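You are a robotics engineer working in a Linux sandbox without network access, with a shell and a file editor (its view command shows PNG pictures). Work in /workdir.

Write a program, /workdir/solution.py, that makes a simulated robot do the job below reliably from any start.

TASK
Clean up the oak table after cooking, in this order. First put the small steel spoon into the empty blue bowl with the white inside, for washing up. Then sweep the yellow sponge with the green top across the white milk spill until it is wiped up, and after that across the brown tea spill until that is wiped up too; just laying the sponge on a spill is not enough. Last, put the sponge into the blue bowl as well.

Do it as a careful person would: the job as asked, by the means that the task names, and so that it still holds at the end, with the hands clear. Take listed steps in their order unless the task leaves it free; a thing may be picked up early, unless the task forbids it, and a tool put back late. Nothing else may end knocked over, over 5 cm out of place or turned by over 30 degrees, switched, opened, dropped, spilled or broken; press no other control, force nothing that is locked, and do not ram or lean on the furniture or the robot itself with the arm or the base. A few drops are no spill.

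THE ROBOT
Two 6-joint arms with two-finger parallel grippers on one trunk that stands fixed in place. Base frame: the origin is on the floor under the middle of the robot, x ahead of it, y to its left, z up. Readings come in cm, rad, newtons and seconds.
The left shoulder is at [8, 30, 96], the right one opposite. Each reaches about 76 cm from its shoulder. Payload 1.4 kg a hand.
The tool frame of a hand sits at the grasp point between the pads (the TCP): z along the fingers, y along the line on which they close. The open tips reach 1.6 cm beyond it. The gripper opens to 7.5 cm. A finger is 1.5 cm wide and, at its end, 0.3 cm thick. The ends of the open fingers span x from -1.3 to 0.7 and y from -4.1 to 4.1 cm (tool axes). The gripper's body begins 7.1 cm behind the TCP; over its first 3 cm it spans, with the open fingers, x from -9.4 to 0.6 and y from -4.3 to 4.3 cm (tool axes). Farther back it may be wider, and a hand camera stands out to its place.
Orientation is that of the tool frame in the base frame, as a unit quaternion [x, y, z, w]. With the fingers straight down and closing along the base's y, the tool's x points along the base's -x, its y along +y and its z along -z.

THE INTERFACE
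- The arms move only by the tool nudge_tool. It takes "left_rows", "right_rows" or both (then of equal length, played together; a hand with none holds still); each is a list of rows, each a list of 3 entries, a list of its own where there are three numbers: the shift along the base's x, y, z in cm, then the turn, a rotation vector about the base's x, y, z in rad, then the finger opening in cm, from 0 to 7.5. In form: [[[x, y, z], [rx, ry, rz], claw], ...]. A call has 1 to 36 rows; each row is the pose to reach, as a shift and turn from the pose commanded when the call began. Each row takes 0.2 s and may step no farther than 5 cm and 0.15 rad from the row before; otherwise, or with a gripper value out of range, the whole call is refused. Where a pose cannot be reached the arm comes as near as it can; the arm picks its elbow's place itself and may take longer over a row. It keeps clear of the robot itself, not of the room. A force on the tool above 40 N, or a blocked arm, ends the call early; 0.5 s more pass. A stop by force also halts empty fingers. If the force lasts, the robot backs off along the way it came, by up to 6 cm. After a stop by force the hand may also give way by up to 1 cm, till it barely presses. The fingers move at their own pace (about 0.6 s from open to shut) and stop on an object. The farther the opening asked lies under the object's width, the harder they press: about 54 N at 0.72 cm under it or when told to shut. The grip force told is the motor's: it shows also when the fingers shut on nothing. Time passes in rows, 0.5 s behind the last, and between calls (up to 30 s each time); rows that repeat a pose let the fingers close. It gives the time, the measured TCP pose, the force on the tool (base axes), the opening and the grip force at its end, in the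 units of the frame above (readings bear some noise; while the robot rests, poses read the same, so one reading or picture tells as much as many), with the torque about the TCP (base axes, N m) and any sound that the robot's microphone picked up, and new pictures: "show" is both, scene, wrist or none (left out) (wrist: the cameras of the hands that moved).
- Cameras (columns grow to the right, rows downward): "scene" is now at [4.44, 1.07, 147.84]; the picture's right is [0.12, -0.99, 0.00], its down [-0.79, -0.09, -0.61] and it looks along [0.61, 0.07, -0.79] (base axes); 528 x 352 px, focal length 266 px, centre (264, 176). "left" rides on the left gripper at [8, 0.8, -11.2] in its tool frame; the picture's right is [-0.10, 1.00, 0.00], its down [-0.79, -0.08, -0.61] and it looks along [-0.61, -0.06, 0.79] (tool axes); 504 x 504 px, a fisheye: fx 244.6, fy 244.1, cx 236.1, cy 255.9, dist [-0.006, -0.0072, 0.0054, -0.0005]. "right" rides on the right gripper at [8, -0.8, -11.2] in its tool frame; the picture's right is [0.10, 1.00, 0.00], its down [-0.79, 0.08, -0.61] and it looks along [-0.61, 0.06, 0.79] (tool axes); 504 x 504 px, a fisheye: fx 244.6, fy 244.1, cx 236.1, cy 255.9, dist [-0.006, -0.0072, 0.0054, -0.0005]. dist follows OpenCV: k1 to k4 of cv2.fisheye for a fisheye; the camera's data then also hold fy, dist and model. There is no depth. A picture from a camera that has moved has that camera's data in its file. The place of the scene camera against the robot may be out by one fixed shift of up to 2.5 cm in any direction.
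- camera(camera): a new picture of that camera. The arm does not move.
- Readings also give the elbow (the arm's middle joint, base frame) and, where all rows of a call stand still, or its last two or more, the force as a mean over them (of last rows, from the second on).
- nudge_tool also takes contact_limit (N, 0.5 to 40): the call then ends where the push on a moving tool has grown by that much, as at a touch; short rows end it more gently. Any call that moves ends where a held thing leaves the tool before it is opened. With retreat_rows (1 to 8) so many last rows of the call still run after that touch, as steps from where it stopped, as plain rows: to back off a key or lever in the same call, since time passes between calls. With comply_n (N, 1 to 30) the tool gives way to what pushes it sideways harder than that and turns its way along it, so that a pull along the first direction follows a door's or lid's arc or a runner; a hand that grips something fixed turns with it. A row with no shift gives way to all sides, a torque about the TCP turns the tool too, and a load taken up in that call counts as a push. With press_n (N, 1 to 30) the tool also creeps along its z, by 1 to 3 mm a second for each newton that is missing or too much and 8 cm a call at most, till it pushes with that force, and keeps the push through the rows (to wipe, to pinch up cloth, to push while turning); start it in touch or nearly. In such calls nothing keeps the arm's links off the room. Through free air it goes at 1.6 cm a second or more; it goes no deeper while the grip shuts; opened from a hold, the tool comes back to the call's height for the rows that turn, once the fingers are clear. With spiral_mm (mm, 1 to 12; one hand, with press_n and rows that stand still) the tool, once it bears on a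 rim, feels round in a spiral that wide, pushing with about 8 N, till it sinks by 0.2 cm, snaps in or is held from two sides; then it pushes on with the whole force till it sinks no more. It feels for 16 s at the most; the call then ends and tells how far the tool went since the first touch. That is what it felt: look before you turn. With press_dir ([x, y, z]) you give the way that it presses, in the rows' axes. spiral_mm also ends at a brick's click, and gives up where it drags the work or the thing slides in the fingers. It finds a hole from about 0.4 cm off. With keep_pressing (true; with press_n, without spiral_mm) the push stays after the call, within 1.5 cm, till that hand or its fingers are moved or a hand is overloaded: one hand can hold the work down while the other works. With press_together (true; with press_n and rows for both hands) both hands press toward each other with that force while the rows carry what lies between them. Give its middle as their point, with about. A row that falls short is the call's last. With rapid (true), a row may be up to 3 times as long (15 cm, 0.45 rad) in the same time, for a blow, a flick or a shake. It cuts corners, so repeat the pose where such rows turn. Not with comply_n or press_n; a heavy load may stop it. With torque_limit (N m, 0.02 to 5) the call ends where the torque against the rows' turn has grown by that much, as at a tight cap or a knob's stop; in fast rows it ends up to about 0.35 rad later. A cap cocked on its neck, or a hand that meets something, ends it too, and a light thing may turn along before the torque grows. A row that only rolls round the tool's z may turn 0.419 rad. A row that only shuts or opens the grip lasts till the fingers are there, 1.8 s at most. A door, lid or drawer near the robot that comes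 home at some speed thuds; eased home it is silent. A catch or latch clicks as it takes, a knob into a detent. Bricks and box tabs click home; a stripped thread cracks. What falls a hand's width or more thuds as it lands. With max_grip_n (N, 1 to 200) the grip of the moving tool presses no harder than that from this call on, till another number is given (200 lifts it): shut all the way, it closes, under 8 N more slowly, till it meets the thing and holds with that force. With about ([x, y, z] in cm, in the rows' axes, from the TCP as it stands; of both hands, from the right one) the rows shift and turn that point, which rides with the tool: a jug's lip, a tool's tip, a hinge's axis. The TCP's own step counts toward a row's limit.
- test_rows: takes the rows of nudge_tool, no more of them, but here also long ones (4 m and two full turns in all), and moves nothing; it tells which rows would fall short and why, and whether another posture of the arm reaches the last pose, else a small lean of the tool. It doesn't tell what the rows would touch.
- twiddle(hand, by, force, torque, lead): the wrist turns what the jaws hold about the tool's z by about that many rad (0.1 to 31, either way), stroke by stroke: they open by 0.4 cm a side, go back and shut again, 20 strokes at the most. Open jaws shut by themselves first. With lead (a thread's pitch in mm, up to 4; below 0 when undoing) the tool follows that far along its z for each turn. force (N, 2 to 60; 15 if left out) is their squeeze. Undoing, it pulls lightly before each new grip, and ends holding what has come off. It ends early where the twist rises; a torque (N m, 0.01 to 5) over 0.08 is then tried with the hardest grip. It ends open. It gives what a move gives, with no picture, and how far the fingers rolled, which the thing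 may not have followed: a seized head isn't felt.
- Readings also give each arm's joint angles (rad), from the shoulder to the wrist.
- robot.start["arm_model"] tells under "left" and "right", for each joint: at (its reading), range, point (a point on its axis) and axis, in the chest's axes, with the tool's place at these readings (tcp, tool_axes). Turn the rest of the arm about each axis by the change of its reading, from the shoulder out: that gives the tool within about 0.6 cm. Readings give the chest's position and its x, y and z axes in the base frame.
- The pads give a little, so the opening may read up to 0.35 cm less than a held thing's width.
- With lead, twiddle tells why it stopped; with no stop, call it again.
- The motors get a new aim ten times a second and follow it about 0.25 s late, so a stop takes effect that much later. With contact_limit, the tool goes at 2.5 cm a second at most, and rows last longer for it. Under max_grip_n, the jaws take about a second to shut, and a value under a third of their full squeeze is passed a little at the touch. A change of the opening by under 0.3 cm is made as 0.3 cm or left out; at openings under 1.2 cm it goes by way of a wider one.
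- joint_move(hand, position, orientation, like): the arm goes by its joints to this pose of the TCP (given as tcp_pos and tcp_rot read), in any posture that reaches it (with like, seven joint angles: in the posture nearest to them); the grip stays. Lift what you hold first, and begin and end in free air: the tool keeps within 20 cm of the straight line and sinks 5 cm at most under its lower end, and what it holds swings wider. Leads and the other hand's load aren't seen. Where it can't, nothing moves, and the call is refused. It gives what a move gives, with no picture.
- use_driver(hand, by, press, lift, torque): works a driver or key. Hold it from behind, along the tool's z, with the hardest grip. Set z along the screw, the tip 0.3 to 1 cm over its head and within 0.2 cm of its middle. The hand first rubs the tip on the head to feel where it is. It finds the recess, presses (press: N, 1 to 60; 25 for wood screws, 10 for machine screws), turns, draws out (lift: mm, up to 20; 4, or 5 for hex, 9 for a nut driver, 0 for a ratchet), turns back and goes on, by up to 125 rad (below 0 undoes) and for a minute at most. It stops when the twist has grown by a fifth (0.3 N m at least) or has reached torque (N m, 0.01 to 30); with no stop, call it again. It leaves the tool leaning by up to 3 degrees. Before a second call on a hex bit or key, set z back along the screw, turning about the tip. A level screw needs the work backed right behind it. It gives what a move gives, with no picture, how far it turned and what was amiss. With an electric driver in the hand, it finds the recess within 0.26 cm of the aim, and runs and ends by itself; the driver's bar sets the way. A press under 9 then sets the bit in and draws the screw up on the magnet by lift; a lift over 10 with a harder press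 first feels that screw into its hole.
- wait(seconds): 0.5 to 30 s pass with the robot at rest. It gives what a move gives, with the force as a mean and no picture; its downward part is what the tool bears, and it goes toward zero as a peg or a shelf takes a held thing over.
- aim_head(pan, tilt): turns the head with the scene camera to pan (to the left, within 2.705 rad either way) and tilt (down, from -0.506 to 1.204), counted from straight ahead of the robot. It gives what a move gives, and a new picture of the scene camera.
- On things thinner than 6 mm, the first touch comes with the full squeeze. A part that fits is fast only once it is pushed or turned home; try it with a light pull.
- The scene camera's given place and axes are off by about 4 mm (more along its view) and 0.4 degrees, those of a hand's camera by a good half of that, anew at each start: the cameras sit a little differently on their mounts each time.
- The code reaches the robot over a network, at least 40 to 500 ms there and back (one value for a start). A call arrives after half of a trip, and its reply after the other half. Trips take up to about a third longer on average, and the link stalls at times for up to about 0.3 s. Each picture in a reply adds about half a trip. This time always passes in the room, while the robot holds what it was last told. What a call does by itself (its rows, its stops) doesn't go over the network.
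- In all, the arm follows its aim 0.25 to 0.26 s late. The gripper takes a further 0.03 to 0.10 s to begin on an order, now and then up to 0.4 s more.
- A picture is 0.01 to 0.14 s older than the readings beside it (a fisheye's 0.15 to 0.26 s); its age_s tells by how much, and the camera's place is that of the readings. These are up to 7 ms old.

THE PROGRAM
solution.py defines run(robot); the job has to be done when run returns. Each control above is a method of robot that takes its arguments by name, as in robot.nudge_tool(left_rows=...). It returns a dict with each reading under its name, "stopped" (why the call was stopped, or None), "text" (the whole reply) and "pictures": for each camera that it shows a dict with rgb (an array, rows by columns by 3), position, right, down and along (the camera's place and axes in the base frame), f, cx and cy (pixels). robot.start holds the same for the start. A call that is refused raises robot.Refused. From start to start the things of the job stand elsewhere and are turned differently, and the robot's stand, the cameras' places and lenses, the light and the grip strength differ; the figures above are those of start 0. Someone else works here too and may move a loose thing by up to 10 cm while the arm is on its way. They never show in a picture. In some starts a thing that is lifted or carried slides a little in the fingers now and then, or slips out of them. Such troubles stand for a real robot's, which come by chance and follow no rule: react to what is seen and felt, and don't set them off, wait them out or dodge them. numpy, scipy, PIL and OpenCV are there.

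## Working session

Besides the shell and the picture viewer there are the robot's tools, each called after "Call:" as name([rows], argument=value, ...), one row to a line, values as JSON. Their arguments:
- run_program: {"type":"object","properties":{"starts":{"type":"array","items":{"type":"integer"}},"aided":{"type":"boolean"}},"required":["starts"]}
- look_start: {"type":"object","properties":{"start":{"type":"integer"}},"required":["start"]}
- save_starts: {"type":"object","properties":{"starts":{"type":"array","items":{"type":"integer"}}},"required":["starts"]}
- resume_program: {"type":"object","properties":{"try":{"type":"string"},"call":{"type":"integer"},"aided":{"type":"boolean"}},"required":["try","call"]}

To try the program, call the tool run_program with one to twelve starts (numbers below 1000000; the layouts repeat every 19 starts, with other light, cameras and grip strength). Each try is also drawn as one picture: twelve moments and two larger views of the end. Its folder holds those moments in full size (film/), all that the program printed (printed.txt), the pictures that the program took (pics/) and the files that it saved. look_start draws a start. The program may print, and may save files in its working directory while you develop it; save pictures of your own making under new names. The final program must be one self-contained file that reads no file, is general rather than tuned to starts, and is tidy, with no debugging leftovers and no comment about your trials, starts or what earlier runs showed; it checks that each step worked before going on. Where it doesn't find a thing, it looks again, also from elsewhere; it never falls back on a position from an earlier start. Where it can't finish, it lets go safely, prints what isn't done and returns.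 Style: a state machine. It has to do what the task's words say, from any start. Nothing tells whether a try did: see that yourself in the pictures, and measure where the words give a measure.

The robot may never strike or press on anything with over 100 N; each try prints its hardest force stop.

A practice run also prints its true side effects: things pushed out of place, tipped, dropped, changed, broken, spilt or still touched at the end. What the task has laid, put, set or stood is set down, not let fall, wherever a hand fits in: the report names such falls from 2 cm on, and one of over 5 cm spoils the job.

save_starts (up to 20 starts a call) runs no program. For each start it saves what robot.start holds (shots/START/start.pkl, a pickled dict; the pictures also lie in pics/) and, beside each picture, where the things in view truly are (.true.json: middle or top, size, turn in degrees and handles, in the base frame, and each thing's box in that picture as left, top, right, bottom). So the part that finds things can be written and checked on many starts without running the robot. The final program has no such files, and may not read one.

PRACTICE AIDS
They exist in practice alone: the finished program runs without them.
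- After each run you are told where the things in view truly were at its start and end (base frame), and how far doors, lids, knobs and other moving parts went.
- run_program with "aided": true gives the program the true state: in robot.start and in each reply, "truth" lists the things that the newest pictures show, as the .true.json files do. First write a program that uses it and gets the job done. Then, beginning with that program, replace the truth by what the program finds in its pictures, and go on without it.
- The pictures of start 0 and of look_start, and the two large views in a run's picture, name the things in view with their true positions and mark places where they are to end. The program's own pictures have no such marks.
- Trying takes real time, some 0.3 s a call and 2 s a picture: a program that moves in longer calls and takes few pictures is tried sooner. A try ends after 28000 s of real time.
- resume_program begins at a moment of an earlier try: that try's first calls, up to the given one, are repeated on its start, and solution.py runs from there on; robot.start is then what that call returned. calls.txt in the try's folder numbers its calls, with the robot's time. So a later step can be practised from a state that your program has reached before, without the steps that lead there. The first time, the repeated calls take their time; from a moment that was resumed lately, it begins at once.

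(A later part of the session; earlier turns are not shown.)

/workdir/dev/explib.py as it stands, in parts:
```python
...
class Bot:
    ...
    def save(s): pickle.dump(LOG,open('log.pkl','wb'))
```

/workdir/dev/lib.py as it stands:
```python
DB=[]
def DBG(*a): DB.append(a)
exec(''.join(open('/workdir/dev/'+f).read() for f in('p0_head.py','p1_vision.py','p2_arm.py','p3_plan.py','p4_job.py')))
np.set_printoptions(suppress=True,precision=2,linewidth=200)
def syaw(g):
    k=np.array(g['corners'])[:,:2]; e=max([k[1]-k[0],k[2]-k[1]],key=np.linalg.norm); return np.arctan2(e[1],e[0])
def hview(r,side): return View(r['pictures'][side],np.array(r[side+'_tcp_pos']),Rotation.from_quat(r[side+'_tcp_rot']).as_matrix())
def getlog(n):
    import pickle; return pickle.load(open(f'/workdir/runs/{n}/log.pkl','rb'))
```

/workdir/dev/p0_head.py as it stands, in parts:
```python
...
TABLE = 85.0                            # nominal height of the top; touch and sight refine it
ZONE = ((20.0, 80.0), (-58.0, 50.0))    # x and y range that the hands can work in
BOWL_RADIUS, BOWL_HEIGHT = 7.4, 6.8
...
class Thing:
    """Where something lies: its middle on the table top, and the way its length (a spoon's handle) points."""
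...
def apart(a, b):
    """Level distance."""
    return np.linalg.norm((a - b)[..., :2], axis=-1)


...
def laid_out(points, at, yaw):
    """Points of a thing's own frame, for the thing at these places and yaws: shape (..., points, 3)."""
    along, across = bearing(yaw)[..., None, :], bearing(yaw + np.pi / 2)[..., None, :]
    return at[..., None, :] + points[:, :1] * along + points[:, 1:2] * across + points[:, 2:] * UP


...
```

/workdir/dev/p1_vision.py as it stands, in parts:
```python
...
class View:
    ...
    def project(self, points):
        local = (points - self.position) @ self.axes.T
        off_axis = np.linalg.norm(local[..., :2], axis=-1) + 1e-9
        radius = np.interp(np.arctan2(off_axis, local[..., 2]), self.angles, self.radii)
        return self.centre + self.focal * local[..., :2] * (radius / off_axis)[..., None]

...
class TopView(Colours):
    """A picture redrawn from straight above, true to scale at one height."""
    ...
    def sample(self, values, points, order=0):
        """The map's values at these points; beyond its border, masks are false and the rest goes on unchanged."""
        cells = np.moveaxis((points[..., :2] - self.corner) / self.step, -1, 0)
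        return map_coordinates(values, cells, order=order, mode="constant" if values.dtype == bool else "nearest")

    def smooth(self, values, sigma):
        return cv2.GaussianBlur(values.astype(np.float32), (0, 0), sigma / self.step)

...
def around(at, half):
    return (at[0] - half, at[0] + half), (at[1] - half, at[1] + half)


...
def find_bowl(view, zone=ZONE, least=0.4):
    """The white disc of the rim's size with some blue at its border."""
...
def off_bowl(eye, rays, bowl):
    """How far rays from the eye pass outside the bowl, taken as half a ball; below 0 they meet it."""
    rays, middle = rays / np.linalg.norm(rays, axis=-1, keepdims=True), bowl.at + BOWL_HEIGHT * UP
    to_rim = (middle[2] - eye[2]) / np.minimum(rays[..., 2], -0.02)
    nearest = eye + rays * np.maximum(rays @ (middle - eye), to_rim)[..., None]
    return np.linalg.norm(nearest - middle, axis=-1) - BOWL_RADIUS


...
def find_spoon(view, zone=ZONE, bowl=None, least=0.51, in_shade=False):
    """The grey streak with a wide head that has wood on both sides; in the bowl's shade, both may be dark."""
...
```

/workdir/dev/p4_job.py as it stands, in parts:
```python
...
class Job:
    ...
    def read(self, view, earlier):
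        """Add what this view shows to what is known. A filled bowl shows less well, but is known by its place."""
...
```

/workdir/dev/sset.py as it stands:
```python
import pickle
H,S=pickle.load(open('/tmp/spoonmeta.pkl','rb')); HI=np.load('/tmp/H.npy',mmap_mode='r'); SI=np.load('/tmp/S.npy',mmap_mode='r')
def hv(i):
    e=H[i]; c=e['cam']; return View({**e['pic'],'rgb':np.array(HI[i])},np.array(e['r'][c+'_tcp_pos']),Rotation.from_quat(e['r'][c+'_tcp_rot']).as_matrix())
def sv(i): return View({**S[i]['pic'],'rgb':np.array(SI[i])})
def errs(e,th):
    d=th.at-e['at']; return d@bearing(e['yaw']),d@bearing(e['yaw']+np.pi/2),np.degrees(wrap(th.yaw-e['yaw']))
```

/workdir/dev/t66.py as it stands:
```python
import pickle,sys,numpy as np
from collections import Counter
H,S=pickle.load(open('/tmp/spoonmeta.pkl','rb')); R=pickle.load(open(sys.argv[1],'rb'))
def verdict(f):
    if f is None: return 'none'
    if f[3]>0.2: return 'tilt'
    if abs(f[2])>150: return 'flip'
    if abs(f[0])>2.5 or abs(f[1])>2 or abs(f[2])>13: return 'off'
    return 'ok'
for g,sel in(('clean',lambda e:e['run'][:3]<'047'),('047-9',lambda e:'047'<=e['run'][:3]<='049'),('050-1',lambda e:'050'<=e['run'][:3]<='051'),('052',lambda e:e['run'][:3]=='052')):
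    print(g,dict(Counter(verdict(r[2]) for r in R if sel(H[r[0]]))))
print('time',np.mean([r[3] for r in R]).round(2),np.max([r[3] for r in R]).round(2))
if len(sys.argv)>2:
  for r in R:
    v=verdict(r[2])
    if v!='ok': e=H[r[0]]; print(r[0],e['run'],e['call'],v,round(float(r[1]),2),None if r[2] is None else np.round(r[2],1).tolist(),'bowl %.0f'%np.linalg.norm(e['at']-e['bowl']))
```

View /tmp/a.png

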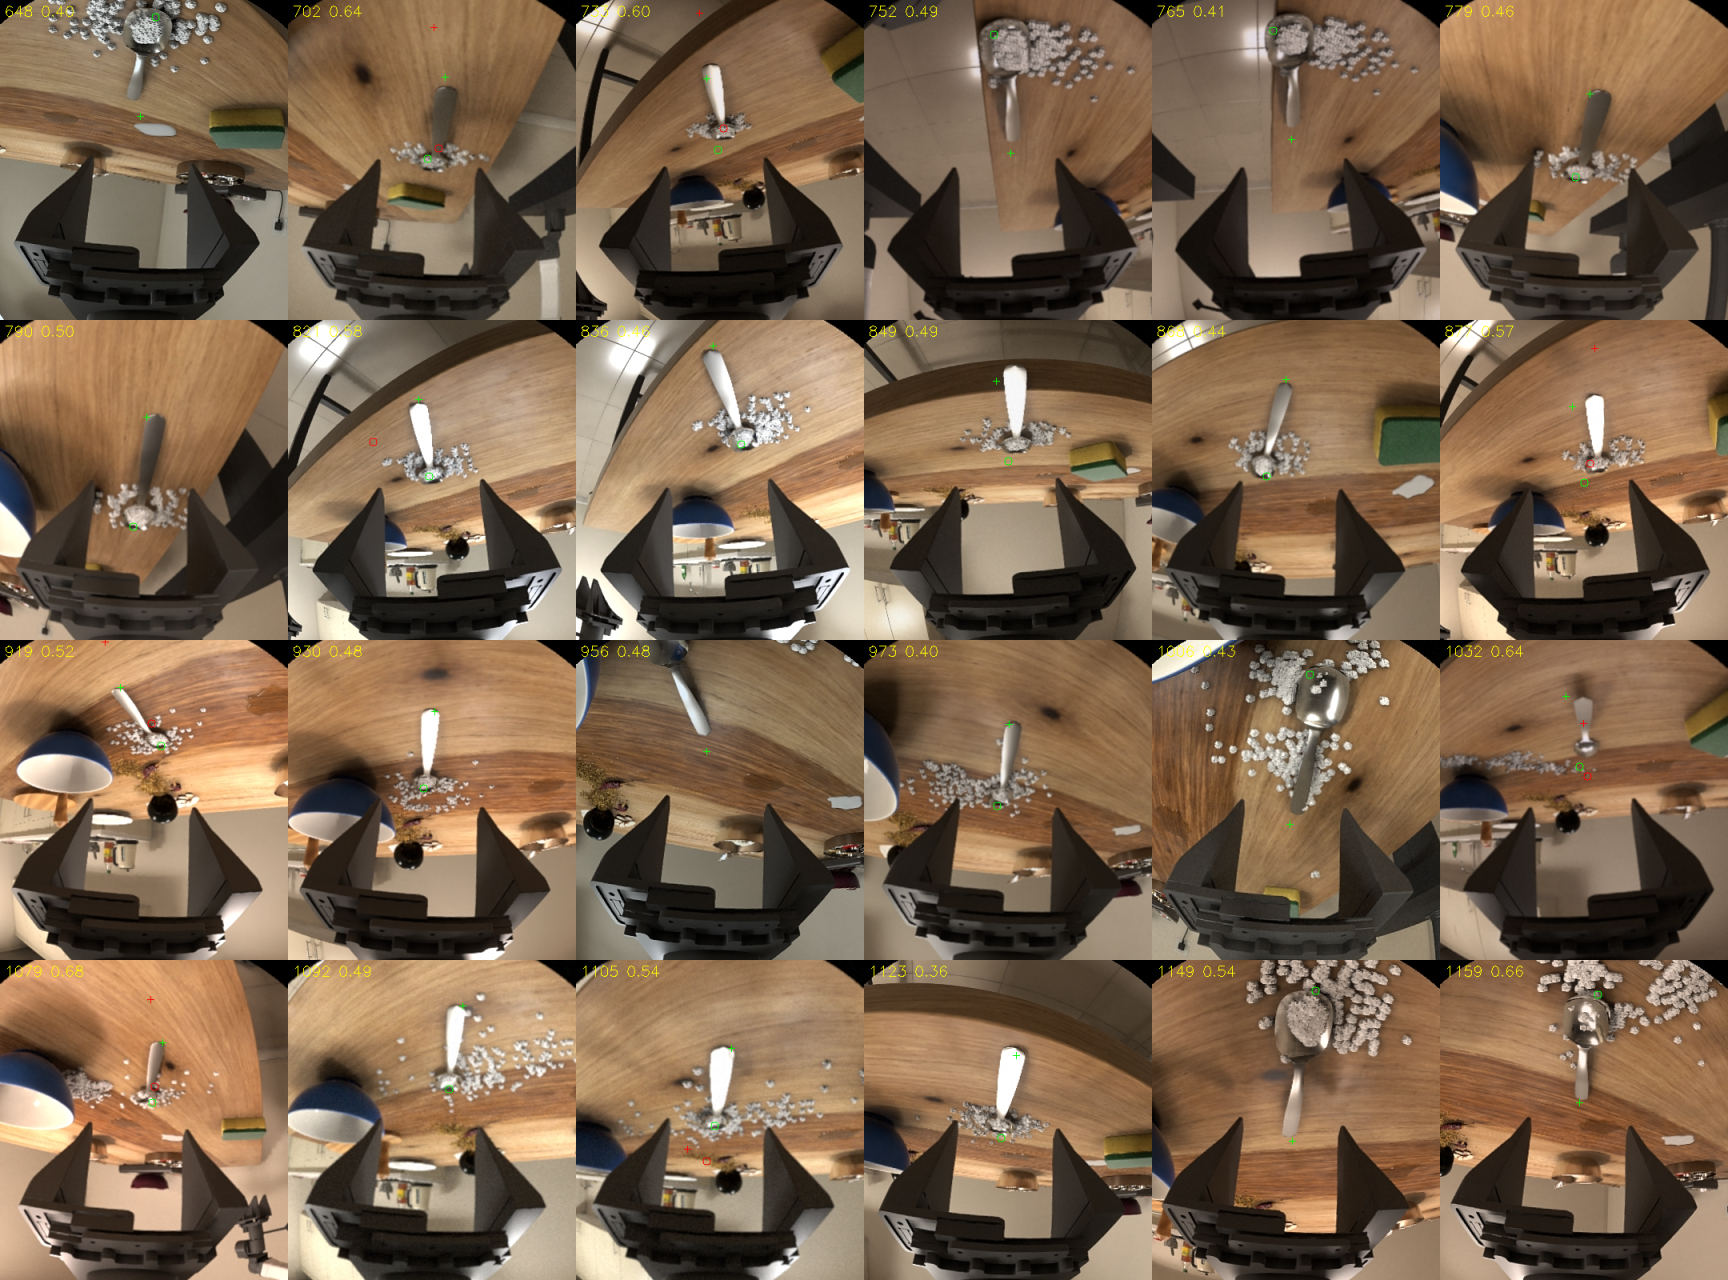

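```bash
cd /workdir/dev; export OMP_NUM_THREADS=1 OPENBLAS_NUM_THREADS=1; cat > t69.py <<'EOF'
from lib import *
exec(open('sset.py').read())
import sys,time
from multiprocessing import Pool
cv2.setNumThreads(1)
def one(i):
    e=S[i]; v=sv(i); DB.clear(); t=time.time(); bowl=Thing(e['bowl'])
    f=find_spoon(v,ZONE,bowl,0.63)
    if f is None or apart(f.thing.at,bowl.at)<BOWL_RADIUS+6: f=find_spoon(v,around(bowl.at,22),bowl,0.6,in_shade=True) or f
    sc=[d[1] for d in DB if d[0]=='spoon score']
    return (i,sc[0] if sc else 0,None if f is None else (*errs(e,f.thing),f.tilt,f.rise,f.misfit),time.time()-t)
if __name__=='__main__':
    R=Pool(2).map(one,range(len(S)),8)
    pickle.dump(R,open(sys.argv[1],'wb'))
EOF
time python3 t69.py /tmp/base_s.pkl
sed -e 's/^H,S=pickle/S,H=pickle/' -e 's/abs(f\[0\])>2.5 or abs(f\[1\])>2 or/abs(f[0])>3.5 or abs(f[1])>3.5 or/' t66.py > t70.py; python3 t70.py /tmp/base_s.pkl 1 | cut -c1-110
```

```text
clean {'ok': 234, 'flip': 7, 'off': 2}
047-9 {'off': 5, 'ok': 60, 'flip': 3}
050-1 {'ok': 46, 'none': 22, 'flip': 9, 'off': 14}
052 {'ok': 47, 'flip': 4, 'off': 8, 'none': 19}
time 1.37 2.6
163 037_start207 30 flip 0.51 [-0.2, 1.4, -175.8, 0.0, 0.0, 0.0] bowl 8
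164 037_start207 31 flip 0.5 [-0.2, 1.3, -174.8, 0.0, 0.0, 0.0] bowl 8
165 037_start207 32 off 0.5 [-0.0, -1.5, -21.8, 0.0, 0.0, 0.0] bowl 8
166 037_start207 33 flip 0.49 [-0.3, 1.5, -174.8, 0.0, 0.0, 0.0] bowl 8
196 039_start207 28 flip 0.5 [-0.1, 1.5, -173.8, 0.0, 0.0, 0.0] bowl 8
208 041_start207 25 flip 0.5 [-0.0, 1.6, -177.0, 0.0, 0.0, 0.0] bowl 7
219 043_start207 13 off 0.51 [-0.7, -1.4, -24.8, 0.0, 0.0, 0.0] bowl 8
220 043_start207 23 flip 0.52 [-0.1, 1.5, -173.8, 0.0, 0.0, 0.0] bowl 8
221 043_start207 41 flip 0.65 [0.2, 1.4, -176.4, 0.0, 0.0, 0.0] bowl 8
243 047_start112 1 off 0.73 [12.6, -0.5, 7.3, 0.0, 0.0, 0.0] bowl 21
244 047_start112 2 off 0.73 [12.9, -0.5, 6.3, 0.0, 0.0, 0.0] bowl 21
245 047_start112 3 off 0.75 [12.7, -0.5, 6.3, 0.0, 0.0, 0.0] bowl 21
246 047_start112 4 off 0.69 [11.4, -0.7, 7.3, 0.0, 0.0, 0.0] bowl 21
247 047_start112 5 off 0.74 [12.1, -0.5, 7.3, 0.0, 0.0, 0.0] bowl 21
280 049_start105 60 flip 0.63 [-1.1, -1.3, 178.6, 0.0, 0.0, 0.0] bowl 27
281 049_start105 73 flip 0.63 [-1.1, -1.4, 178.6, 0.0, 0.0, 0.0] bowl 27
282 049_start105 86 flip 0.63 [-1.1, -1.4, 178.6, 0.0, 0.0, 0.0] bowl 27
314 050_start209 50 none 0.62 None bowl 33
315 050_start209 51 none 0.62 None bowl 33
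316 050_start209 87 none 0.58 None bowl 34
317 050_start209 88 none 0.61 None bowl 34
324 050_start210 92 flip 0.65 [-1.2, -1.0, -180.0, 0.0, 0.0, 0.0] bowl 21
330 050_start211 90 flip 0.63 [30.5, 6.2, -153.3, 0.0, 0.0, 0.0] bowl 25
331 050_start211 91 flip 0.62 [30.7, 6.2, -153.3, 0.0, 0.0, 0.0] bowl 25
335 050_start213 62 off 0.57 [8.3, 21.0, -92.2, 0.0, 0.0, 0.0] bowl 22
336 050_start213 63 off 0.57 [8.4, 20.2, -89.2, 0.0, 0.0, 0.0] bowl 22
342 050_start214 51 none 0.57 None bowl 31
343 050_start214 52 none 0.59 None bowl 31
347 050_start215 23 none 0.62 None bowl 32
348 050_start215 24 none 0.61 None bowl 32
349 050_start215 63 none 0.59 None bowl 33
350 050_start215 64 none 0.59 None bowl 33
351 050_start215 102 none 0.55 None bowl 32
352 050_start215 103 none 0.54 None bowl 32
356 050_start216 53 off 0.57 [11.4, 18.2, 81.2, 0.0, 0.0, 0.0] bowl 16
357 050_start216 54 off 0.6 [10.4, 16.4, 68.2, 0.0, 0.0, 0.0] bowl 16
358 050_start216 88 none 0.6 None bowl 16
359 050_start216 89 off 0.62 [9.6, 16.8, 70.4, 0.0, 0.0, 0.0] bowl 16
365 050_start218 100 flip 0.61 [-1.5, 0.8, -174.7, 0.0, 0.0, 0.0] bowl 26
366 050_start218 101 flip 0.63 [-0.2, 1.0, -176.7, 0.0, 0.0, 0.0] bowl 26
368 050_start219 23 off 0.45 [-29.1, 6.1, -1.4, 0.0, 0.0, 0.0] bowl 27
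369 050_start219 24 flip 0.44 [-27.8, 5.9, 175.6, 0.0, 0.0, 0.0] bowl 27
370 050_start219 61 off 0.4 [-27.8, 5.9, 3.6, 0.0, 0.0, 0.0] bowl 27
371 050_start219 62 flip 0.4 [-27.6, 5.7, 175.6, 0.0, 0.0, 0.0] bowl 27
372 050_start219 101 off 0.42 [-29.2, 3.8, 1.8, 0.0, 0.0, 0.0] bowl 27
373 050_start219 102 off 0.43 [-28.1, 4.0, 5.8, 0.0, 0.0, 0.0] bowl 27
375 050_start220 22 none 0.41 None bowl 30
376 050_start220 23 none 0.41 None bowl 30
377 050_start220 59 none 0.48 None bowl 30
378 050_start220 60 none 0.46 None bowl 30
379 050_start220 99 none 0.49 None bowl 30
380 050_start220 100 none 0.5 None bowl 30
382 050_start221 20 off 0.54 [-26.1, 7.6, -21.4, 0.0, 0.0, 0.0] bowl 22
383 050_start221 21 flip 0.47 [-25.9, 7.6, 153.6, 0.0, 0.0, 0.0] bowl 22
384 050_start221 53 off 0.51 [-27.1, 6.6, -22.4, 0.0, 0.0, 0.0] bowl 22
385 050_start221 54 flip 0.55 [-25.3, 6.0, 158.6, 0.0, 0.0, 0.0] bowl 22
386 050_start221 87 off 0.61 [-27.4, 5.1, -20.4, 0.0, 0.0, 0.0] bowl 22
391 050_start222 62 none 0.58 None bowl 19
392 050_start222 63 none 0.56 None bowl 19
393 050_start222 105 none 0.6 None bowl 19
396 051_start223 22 off 0.42 [-11.7, 9.6, 117.6, 0.0, 0.0, 0.0] bowl 13
397 051_start223 23 off 0.42 [-11.6, 10.0, 115.6, 0.0, 0.0, 0.0] bowl 13
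405 052_start209 60 flip 0.67 [-0.5, 0.9, 178.0, 0.0, 0.0, 0.0] bowl 18
406 052_start209 61 flip 0.65 [-0.4, 0.8, 178.0, 0.0, 0.0, 0.0] bowl 18
412 052_start211 63 off 0.46 [11.4, 22.1, -76.6, 0.0, 0.0, 0.0] bowl 17
413 052_start211 64 off 0.45 [11.5, 22.4, -76.6, 0.0, 0.0, 0.0] bowl 17
414 052_start211 98 off 0.59 [3.6, 24.7, -65.6, 0.0, 0.0, 0.0] bowl 18
415 052_start211 99 off 0.6 [3.6, 24.9, -65.6, 0.0, 0.0, 0.0] bowl 18
419 052_start214 71 none 0.57 None bowl 19
420 052_start214 72 none 0.57 None bowl 19
421 052_start214 108 none 0.61 None bowl 16
422 052_start214 109 none 0.53 None bowl 16
424 052_start215 26 none 0.59 None bowl 13
425 052_start215 27 none 0.58 None bowl 13
445 052_start220 24 none 0.51 None bowl 24
446 052_start220 25 none 0.51 None bowl 24
447 052_start220 64 none 0.49 None bowl 17
448 052_start220 65 none 0.5 None bowl 17
449 052_start220 106 none 0.55 None bowl 22
450 052_start220 107 none 0.57 None bowl 22
452 052_start222 26 none 0.52 None bowl 14
453 052_start222 27 none 0.48 None bowl 14
454 052_start222 61 none 0.57 None bowl 21
455 052_start222 62 none 0.56 None bowl 21
456 052_start222 103 none 0.59 None bowl 20
457 052_start222 104 none 0.59 None bowl 20
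459 052_start224 25 none 0.58 None bowl 33
462 052_start225 27 off 0.62 [4.6, -27.3, -33.2, 0.0, 0.0, 0.0] bowl 19
463 052_start225 28 off 0.62 [5.6, -28.0, -26.2, 0.0, 0.0, 0.0] bowl 19
464 052_start225 69 off 0.49 [23.7, -8.3, 25.8, 0.0, 0.0, 0.0] bowl 17
465 052_start225 70 off 0.51 [24.8, -7.8, 32.8, 0.0, 0.0, 0.0] bowl 17
471 052_start226 52 flip 0.82 [-0.3, -0.9, 176.5, 0.0, 0.0, 0.0] bowl 34
472 052_start226 53 flip 0.8 [-0.4, -0.9, 176.5, 0.0, 0.0, 0.0] bowl 34
real	5m45.267s
user	11m3.212s
sys	0m12.967s
```

```bash
cd /workdir/dev; cat > t71.py <<'EOF'
from lib import *
exec(open('sset.py').read())
import sys
from PIL import Image
ids=[int(a) for a in sys.argv[1:]]
ims=[]
for i in ids:
    e=S[i]; v=sv(i); p=v.project(e['at']).astype(int)
    im=np.array(Image.fromarray(np.array(SI[i])).crop((p[0]-48,p[1]-48,p[0]+48,p[1]+48)).resize((288,288),Image.BICUBIC))
    cv2.putText(im,f"{i}",(5,20),0,0.6,(255,255,0),1); ims.append(im)
while len(ims)%6: ims.append(0*ims[0])
Image.fromarray(np.vstack([np.hstack(ims[k:k+6]) for k in range(0,len(ims),6)])).save('/tmp/a.png')
EOF
python3 t71.py 243 280 314 324 330 335 342 351 356 365 368 375 382 391 396 405 412 421 424 445 452 462 464 471
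```

```text
(no output)
```

View /tmp/a.png

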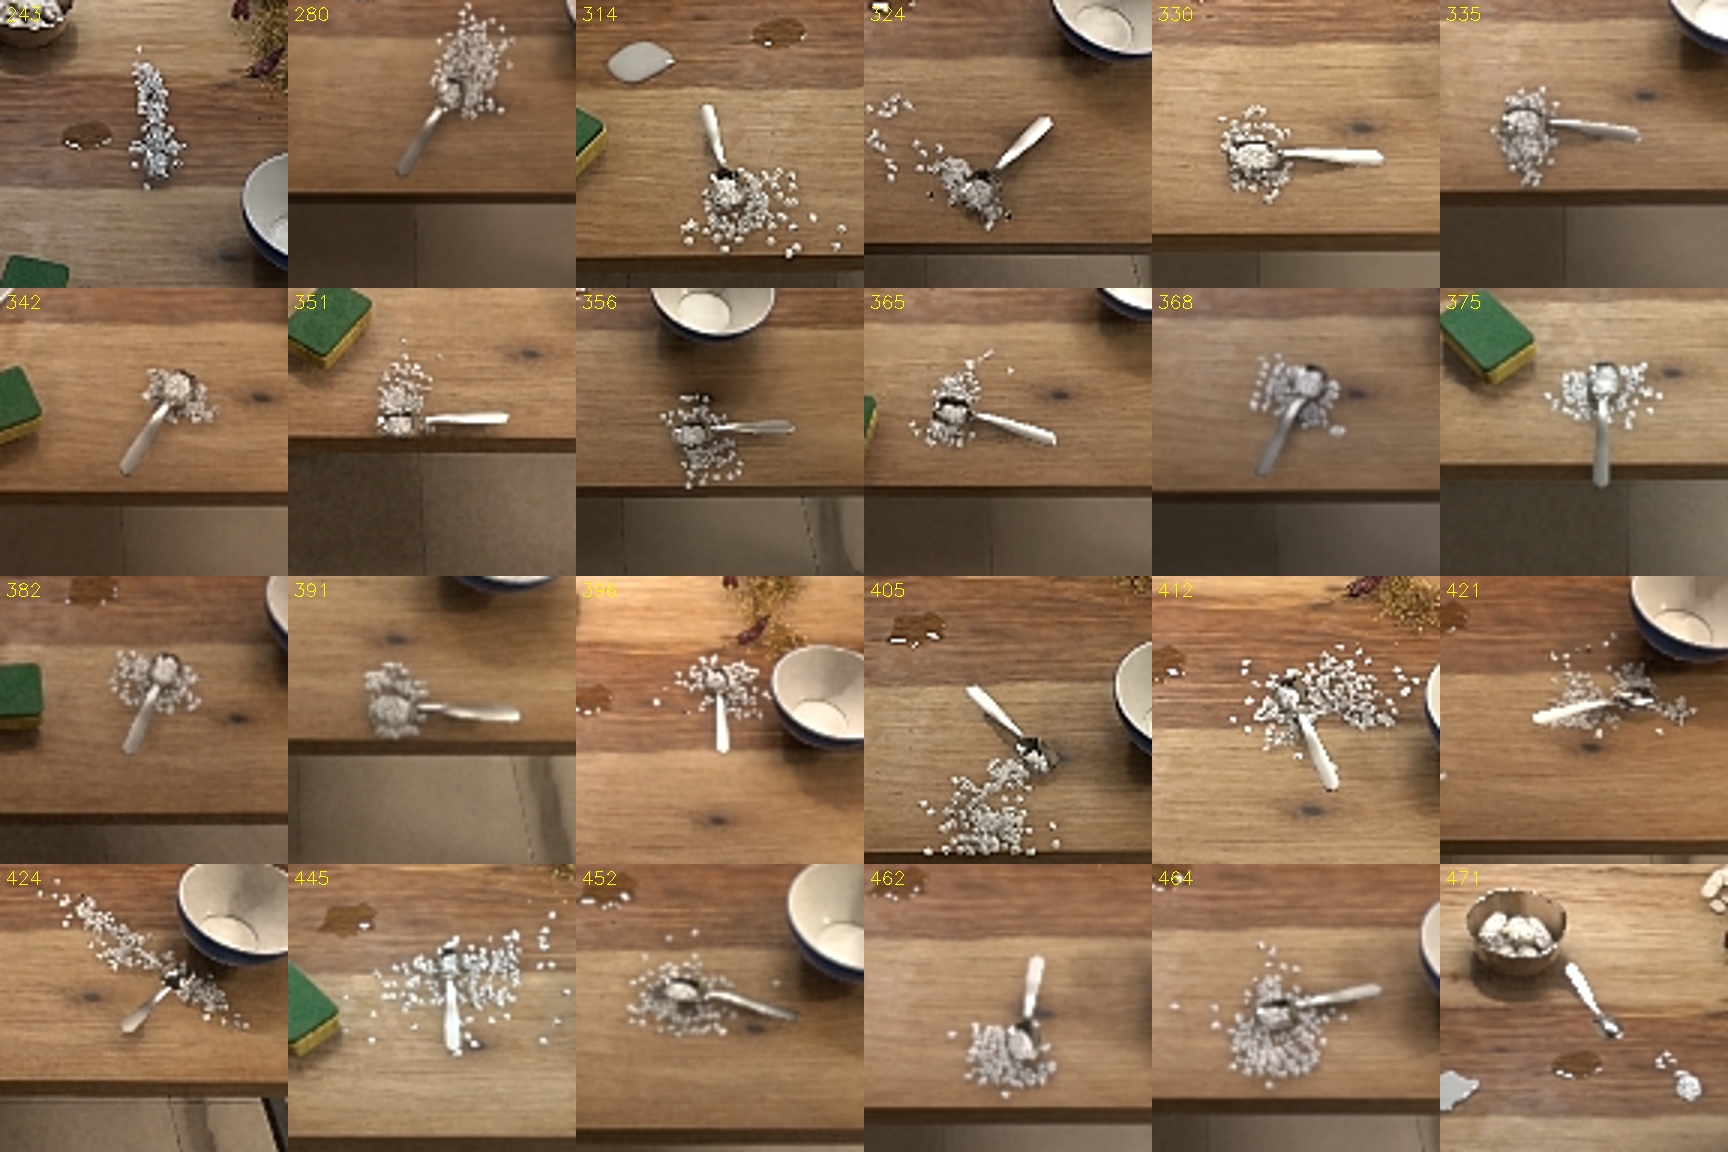

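```bash
cd /workdir/dev; export OMP_NUM_THREADS=1 OPENBLAS_NUM_THREADS=1; cat > h1.py <<'EOF'
def find_handle(view, zone, bowl=None, P={}):
    top = TopView(view, TABLE + 0.5, zone, 0.2)
    tint = top.smooth(np.minimum(top.tint, 0.6), 0.15)
    shade = top.smooth(top.white, 0.15)
    dark = top.smooth(top.white, 0.3) < np.median(top.white) - 0.5
    if bowl is not None:
        tint[off_bowl(view.position, top.points - view.position, bowl) < 0.5] = 0.6
    rim = np.where(dark | ~top.seen, 0.6, tint)
    wood = top.smooth(top.wood(), 0.3) > 0.4
    handle = np.linspace(0.5, 6.5, 13)
    probes = np.array([[x, y, 0] for y in (-1.5, 0, 1.5) for x in handle] + [[x, y, 0] for x in (7.8, 8.4) for y in (0,)]
        + [[x, 0, 0] for x in np.linspace(-6, -0.5, 8)])
    def rate(centres, yaw, order):
        points = laid_out(probes, centres, yaw)
        r = top.sample(rim, points, order); t = top.sample(tint, points[:, 41:], order)
        left, body, right = r[:, :13], r[:, 13:26], r[:, 26:39]
        side = np.median(np.maximum(left, right), 1, keepdims=True)
        edges = np.tanh((0.7*np.minimum(left, right)+0.3*np.maximum(left,right) - body) / 0.25).mean(1)
        end = np.tanh((r[:, 39:41].mean(1) - body[:, -3:].mean(1)) / 0.25)
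        head = np.tanh((side - t) / 0.25).mean(1)
        sh = top.sample(shade, points[:, 13:26], 1)
        rough = np.abs(np.diff(sh, 2, axis=1)).mean(1)
        w = top.sample(wood, points[:, np.r_[0:13, 26:39]]).mean(1)
        return np.stack([edges, end, head, rough, w], -1)
    def score(f):
        return (0.55*f[...,0] + 0.15*f[...,1] + 0.3*np.minimum(f[...,2],0.7) - 1.5*np.maximum(f[...,3]-0.04,0)) * np.minimum(f[...,4] / 0.5, 1)
    def best_of(centres, yaws, order):
        f = np.array([rate(centres, yaw, order) for yaw in yaws]); s = score(f)
        turn, place = np.unravel_index(np.argmax(s), s.shape)
        return Thing(centres[place], yaws[turn]), s[turn, place], f[turn, place]
    greyer = top.smooth(tint, 2.5) - tint > 0.02
    centres = top.points[::2, ::2][greyer[::2, ::2]]
    spoon, _, _ = best_of(centres, np.radians(np.arange(0, 360, 5)), 0)
    nudges = np.stack(np.meshgrid(np.arange(-12, 13) * 0.1, np.arange(-5, 6) * 0.1, [0.0]), -1).reshape(-1, 3)
    return best_of(laid_out(nudges, spoon.at, spoon.yaw), spoon.yaw + np.radians(np.arange(-5, 6)), 1)
EOF
cat > t72.py <<'EOF'
from lib import *
exec(open('sset.py').read()); exec(open(sys.argv[1]).read()) if (sys:=__import__('sys')) else 0
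import time
from multiprocessing import Pool
cv2.setNumThreads(1)
kind=sys.argv[2]; D=S if kind=='s' else H
def one(i):
    e=D[i]; v=(sv if kind=='s' else hv)(i); t=time.time(); off=np.random.default_rng(i).uniform(-5,5,3)
    th,sc,f=find_handle(v,around(e['at']+off,16),Thing(e['bowl']) if kind=='s' else None)
    return (i,sc,(*errs(e,th),0,*f),time.time()-t)
if __name__=='__main__':
    ids=[i for i,e in enumerate(D) if eval(sys.argv[4])]
    R=Pool(2).map(one,ids,8)
    pickle.dump(R,open(sys.argv[3],'wb'))
EOF
time python3 t72.py h1.py s /tmp/r.pkl "e['run']>='047' or i%6==0";  python3 t70.py /tmp/r.pkl 1 | cut -c1-130
```

```text
clean {'ok': 30, 'off': 11}
047-9 {'ok': 45, 'off': 16, 'flip': 7}
050-1 {'ok': 87, 'flip': 4}
052 {'ok': 70, 'flip': 2, 'off': 6}
time 0.52 0.79
66 019_start74 69 off 0.85 [9.1, -6.8, -43.0, 0.0, 0.9, 0.9, 0.7, 0.0, 0.5] bowl 13
72 020_start74 39 off 0.86 [7.0, -11.5, -51.3, 0.0, 0.9, 0.9, 0.7, 0.0, 0.5] bowl 16
162 037_start207 29 off 0.83 [2.2, -2.2, -39.8, 0.0, 0.9, 0.9, 0.9, 0.0, 0.5] bowl 8
186 037_start232 71 off 0.81 [-12.4, 14.4, -84.4, 0.0, 0.9, 1.0, 0.6, 0.0, 0.5] bowl 18
192 039_start207 10 off 0.83 [3.0, -2.5, -43.8, 0.0, 0.9, 0.9, 0.9, 0.0, 0.5] bowl 8
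198 039_start207 37 off 0.83 [2.8, -2.4, -43.8, 0.0, 0.9, 0.9, 0.9, 0.0, 0.5] bowl 8
204 040_start207 28 off 0.83 [1.7, -1.3, -41.9, 0.0, 0.9, 0.9, 0.9, 0.0, 0.5] bowl 7
210 042_start207 1 off 0.84 [2.6, -2.3, -41.8, 0.0, 0.9, 0.9, 0.9, 0.0, 0.5] bowl 8
216 042_start207 71 off 0.84 [4.0, -7.2, -60.2, 0.0, 0.9, 0.9, 0.7, 0.0, 0.5] bowl 10
222 043_start207 63 off 0.84 [6.2, -7.5, 11.4, 0.0, 0.9, 0.9, 0.7, 0.0, 0.5] bowl 16
234 044_start244 14 off 0.83 [-11.9, -6.2, -120.2, 0.0, 0.9, 0.8, 0.7, 0.0, 0.5] bowl 17
244 047_start112 2 off 0.64 [2.9, -1.2, -13.7, 0.0, 0.6, 0.8, 0.9, 0.1, 0.7] bowl 21
245 047_start112 3 off 0.66 [3.3, -0.6, -15.7, 0.0, 0.6, 0.9, 0.8, 0.1, 0.6] bowl 21
247 047_start112 5 off 0.65 [8.1, 0.1, -3.7, 0.0, 0.5, 0.9, 0.7, 0.0, 0.7] bowl 21
259 048_start74 3 off 0.86 [-2.7, -9.1, -46.7, 0.0, 0.9, 0.9, 0.7, 0.0, 0.5] bowl 19
260 048_start74 25 off 0.86 [10.0, -10.4, -41.3, 0.0, 0.9, 0.9, 0.7, 0.0, 0.5] bowl 16
266 048_start93 13 off 0.85 [5.3, -6.2, -57.0, 0.0, 0.9, 0.9, 0.7, 0.0, 0.5] bowl 13
267 048_start93 17 off 0.85 [5.0, -6.0, -55.0, 0.0, 0.9, 0.9, 0.7, 0.0, 0.5] bowl 13
268 048_start93 21 off 0.85 [3.8, -5.3, -46.0, 0.0, 0.9, 0.9, 0.8, 0.0, 0.5] bowl 13
269 048_start93 25 off 0.85 [4.9, -5.9, -54.0, 0.0, 0.9, 0.9, 0.8, 0.0, 0.5] bowl 13
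270 048_start93 30 off 0.85 [4.8, -5.8, -53.0, 0.0, 0.9, 0.9, 0.8, 0.0, 0.5] bowl 13
271 048_start93 37 off 0.85 [3.9, -5.2, -47.0, 0.0, 0.9, 0.8, 0.8, 0.0, 0.5] bowl 13
272 048_start93 41 off 0.85 [5.0, -5.9, -55.0, 0.0, 0.9, 0.9, 0.7, 0.0, 0.5] bowl 13
273 048_start93 46 off 0.85 [5.1, -6.1, -56.0, 0.0, 0.9, 0.9, 0.7, 0.0, 0.5] bowl 13
293 049_start74 13 off 0.85 [-10.1, -6.5, -47.7, 0.0, 0.9, 0.9, 0.7, 0.0, 0.5] bowl 23
294 049_start74 91 off 0.86 [7.0, -14.2, -76.5, 0.0, 0.9, 0.9, 0.7, 0.0, 0.5] bowl 16
296 049_start74 115 off 0.86 [8.4, -10.9, -59.8, 0.0, 0.9, 0.9, 0.7, 0.0, 0.5] bowl 15
301 049_start85 20 flip 0.71 [4.7, 1.6, 170.6, 0.0, 0.8, 0.5, 0.8, 0.1, 1.0] bowl 28
302 049_start85 28 flip 0.7 [4.9, 1.7, 172.6, 0.0, 0.8, 0.4, 0.8, 0.0, 1.0] bowl 28
303 049_start85 36 flip 0.69 [4.8, 1.5, 170.6, 0.0, 0.8, 0.4, 0.8, 0.1, 1.0] bowl 28
304 049_start85 46 flip 0.69 [4.8, 1.6, 170.6, 0.0, 0.8, 0.4, 0.8, 0.1, 1.0] bowl 28
305 049_start85 54 flip 0.68 [4.9, 1.6, 170.6, 0.0, 0.8, 0.4, 0.8, 0.1, 1.0] bowl 28
306 049_start85 64 flip 0.69 [4.9, 1.7, 172.6, 0.0, 0.8, 0.4, 0.8, 0.1, 1.0] bowl 28
307 049_start85 72 flip 0.7 [4.8, 1.6, 170.6, 0.0, 0.8, 0.4, 0.8, 0.1, 1.0] bowl 28
396 051_start223 22 flip 0.88 [-6.8, 6.9, 153.6, 0.0, 1.0, 0.9, 0.9, 0.0, 0.5] bowl 13
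397 051_start223 23 flip 0.88 [-6.3, 6.9, 154.6, 0.0, 1.0, 0.9, 0.9, 0.0, 0.5] bowl 13
398 051_start223 63 flip 0.86 [-12.4, 5.0, 169.3, 0.0, 0.9, 0.9, 0.8, 0.0, 0.5] bowl 13
399 051_start223 64 flip 0.83 [-11.0, 4.9, 172.3, 0.0, 0.9, 0.8, 0.8, 0.0, 0.5] bowl 13
421 052_start214 108 flip 0.64 [-6.1, -1.4, 153.7, 0.0, 0.6, 0.9, 0.8, 0.1, 0.9] bowl 16
422 052_start214 109 off 0.52 [-3.1, -1.8, -146.3, 0.0, 0.4, 1.0, 0.6, 0.1, 0.5] bowl 16
433 052_start216 55 off 0.85 [-9.2, -1.0, 149.7, 0.0, 0.9, 0.9, 0.9, 0.0, 0.5] bowl 14
434 052_start216 56 off 0.84 [-8.3, -1.7, 145.7, 0.0, 0.9, 0.9, 0.7, 0.0, 0.5] bowl 14
435 052_start216 91 flip 0.86 [-11.8, -0.7, 154.7, 0.0, 0.9, 0.9, 0.9, 0.0, 0.5] bowl 16
438 052_start218 28 off 0.85 [-18.2, -4.9, 27.6, 0.0, 0.9, 1.0, 1.0, 0.0, 0.5] bowl 15
439 052_start218 29 off 0.85 [-18.0, -4.7, 26.6, 0.0, 0.9, 1.0, 0.9, 0.0, 0.5] bowl 15
440 052_start218 66 off 0.85 [-9.4, 20.3, -41.8, 0.0, 0.9, 1.0, 1.0, 0.0, 0.5] bowl 20
real	1m21.382s
user	2m34.759s
sys	0m2.651s
```

```bash
cd /workdir/dev; export OMP_NUM_THREADS=1 OPENBLAS_NUM_THREADS=1; cat > t73.py <<'EOF'
from lib import *
exec(open('sset.py').read())
for i,e in enumerate(S):
    f=find_bowl(sv(i),around(e['bowl'],12)); e['seen_bowl']=f.thing.at if f else e['bowl']
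pickle.dump((H,S),open('/tmp/spoonmeta.pkl','wb'))
EOF
time python3 t73.py; sed -i "s/Thing(e\['bowl'\])/Thing(e['seen_bowl'])/" t72.py t69.py
python3 - <<'EOF'
s=open('h1.py').read()
s=s.replace("w = top.sample(wood, points[:, np.r_[0:13, 26:39]]).mean(1)","w = np.minimum(top.sample(wood, points[:, :13]).mean(1), top.sample(wood, points[:, 26:39]).mean(1))").replace("f[...,4] / 0.5","f[...,4] / 0.4")
open('h1.py','w').write(s)
EOF
time python3 t72.py h1.py s /tmp/r.pkl "e['run']>='047' or i%6==0";  python3 t70.py /tmp/r.pkl 1 | cut -c1-130
```

```text
clean {'ok': 38, 'flip': 3}
047-9 {'ok': 58, 'off': 3, 'flip': 7}
050-1 {'ok': 91}
052 {'ok': 76, 'flip': 2}
time 0.63 1.01
186 037_start232 71 flip 0.74 [5.1, 0.4, 174.6, 0.0, 0.9, 0.9, 0.9, 0.1, 0.8] bowl 18
204 040_start207 28 flip 0.81 [5.2, 1.5, -176.9, 0.0, 0.8, 1.0, 0.7, 0.0, 0.7] bowl 7
216 042_start207 71 flip 0.82 [6.1, 1.9, -167.2, 0.0, 0.9, 0.9, 0.7, 0.0, 0.6] bowl 10
244 047_start112 2 off 0.61 [2.0, -0.6, -17.7, 0.0, 0.6, 0.7, 0.8, 0.1, 0.5] bowl 21
245 047_start112 3 off 0.64 [2.7, -0.8, -13.7, 0.0, 0.7, 0.9, 0.9, 0.1, 0.4] bowl 21
247 047_start112 5 off 0.62 [8.4, 0.1, -2.7, 0.0, 0.5, 0.9, 0.8, 0.0, 0.4] bowl 21
301 049_start85 20 flip 0.71 [4.7, 1.6, 170.6, 0.0, 0.8, 0.5, 0.8, 0.1, 1.0] bowl 28
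302 049_start85 28 flip 0.7 [4.9, 1.7, 172.6, 0.0, 0.8, 0.4, 0.8, 0.0, 0.9] bowl 28
303 049_start85 36 flip 0.69 [4.8, 1.5, 170.6, 0.0, 0.8, 0.4, 0.8, 0.1, 1.0] bowl 28
304 049_start85 46 flip 0.69 [4.8, 1.6, 170.6, 0.0, 0.8, 0.4, 0.8, 0.1, 1.0] bowl 28
305 049_start85 54 flip 0.68 [4.9, 1.6, 170.6, 0.0, 0.8, 0.4, 0.8, 0.1, 1.0] bowl 28
306 049_start85 64 flip 0.69 [4.9, 1.7, 172.6, 0.0, 0.8, 0.4, 0.8, 0.1, 1.0] bowl 28
307 049_start85 72 flip 0.7 [4.8, 1.6, 170.6, 0.0, 0.8, 0.4, 0.8, 0.1, 0.9] bowl 28
421 052_start214 108 flip 0.64 [-6.1, -1.4, 153.7, 0.0, 0.6, 0.9, 0.8, 0.1, 0.8] bowl 16
422 052_start214 109 flip 0.51 [-5.9, -1.3, 152.7, 0.0, 0.6, 0.8, 0.9, 0.1, 0.7] bowl 16
real	1m1.341s
user	0m56.368s
sys	0m4.935s

real	1m38.292s
user	3m6.503s
sys	0m2.971s
```

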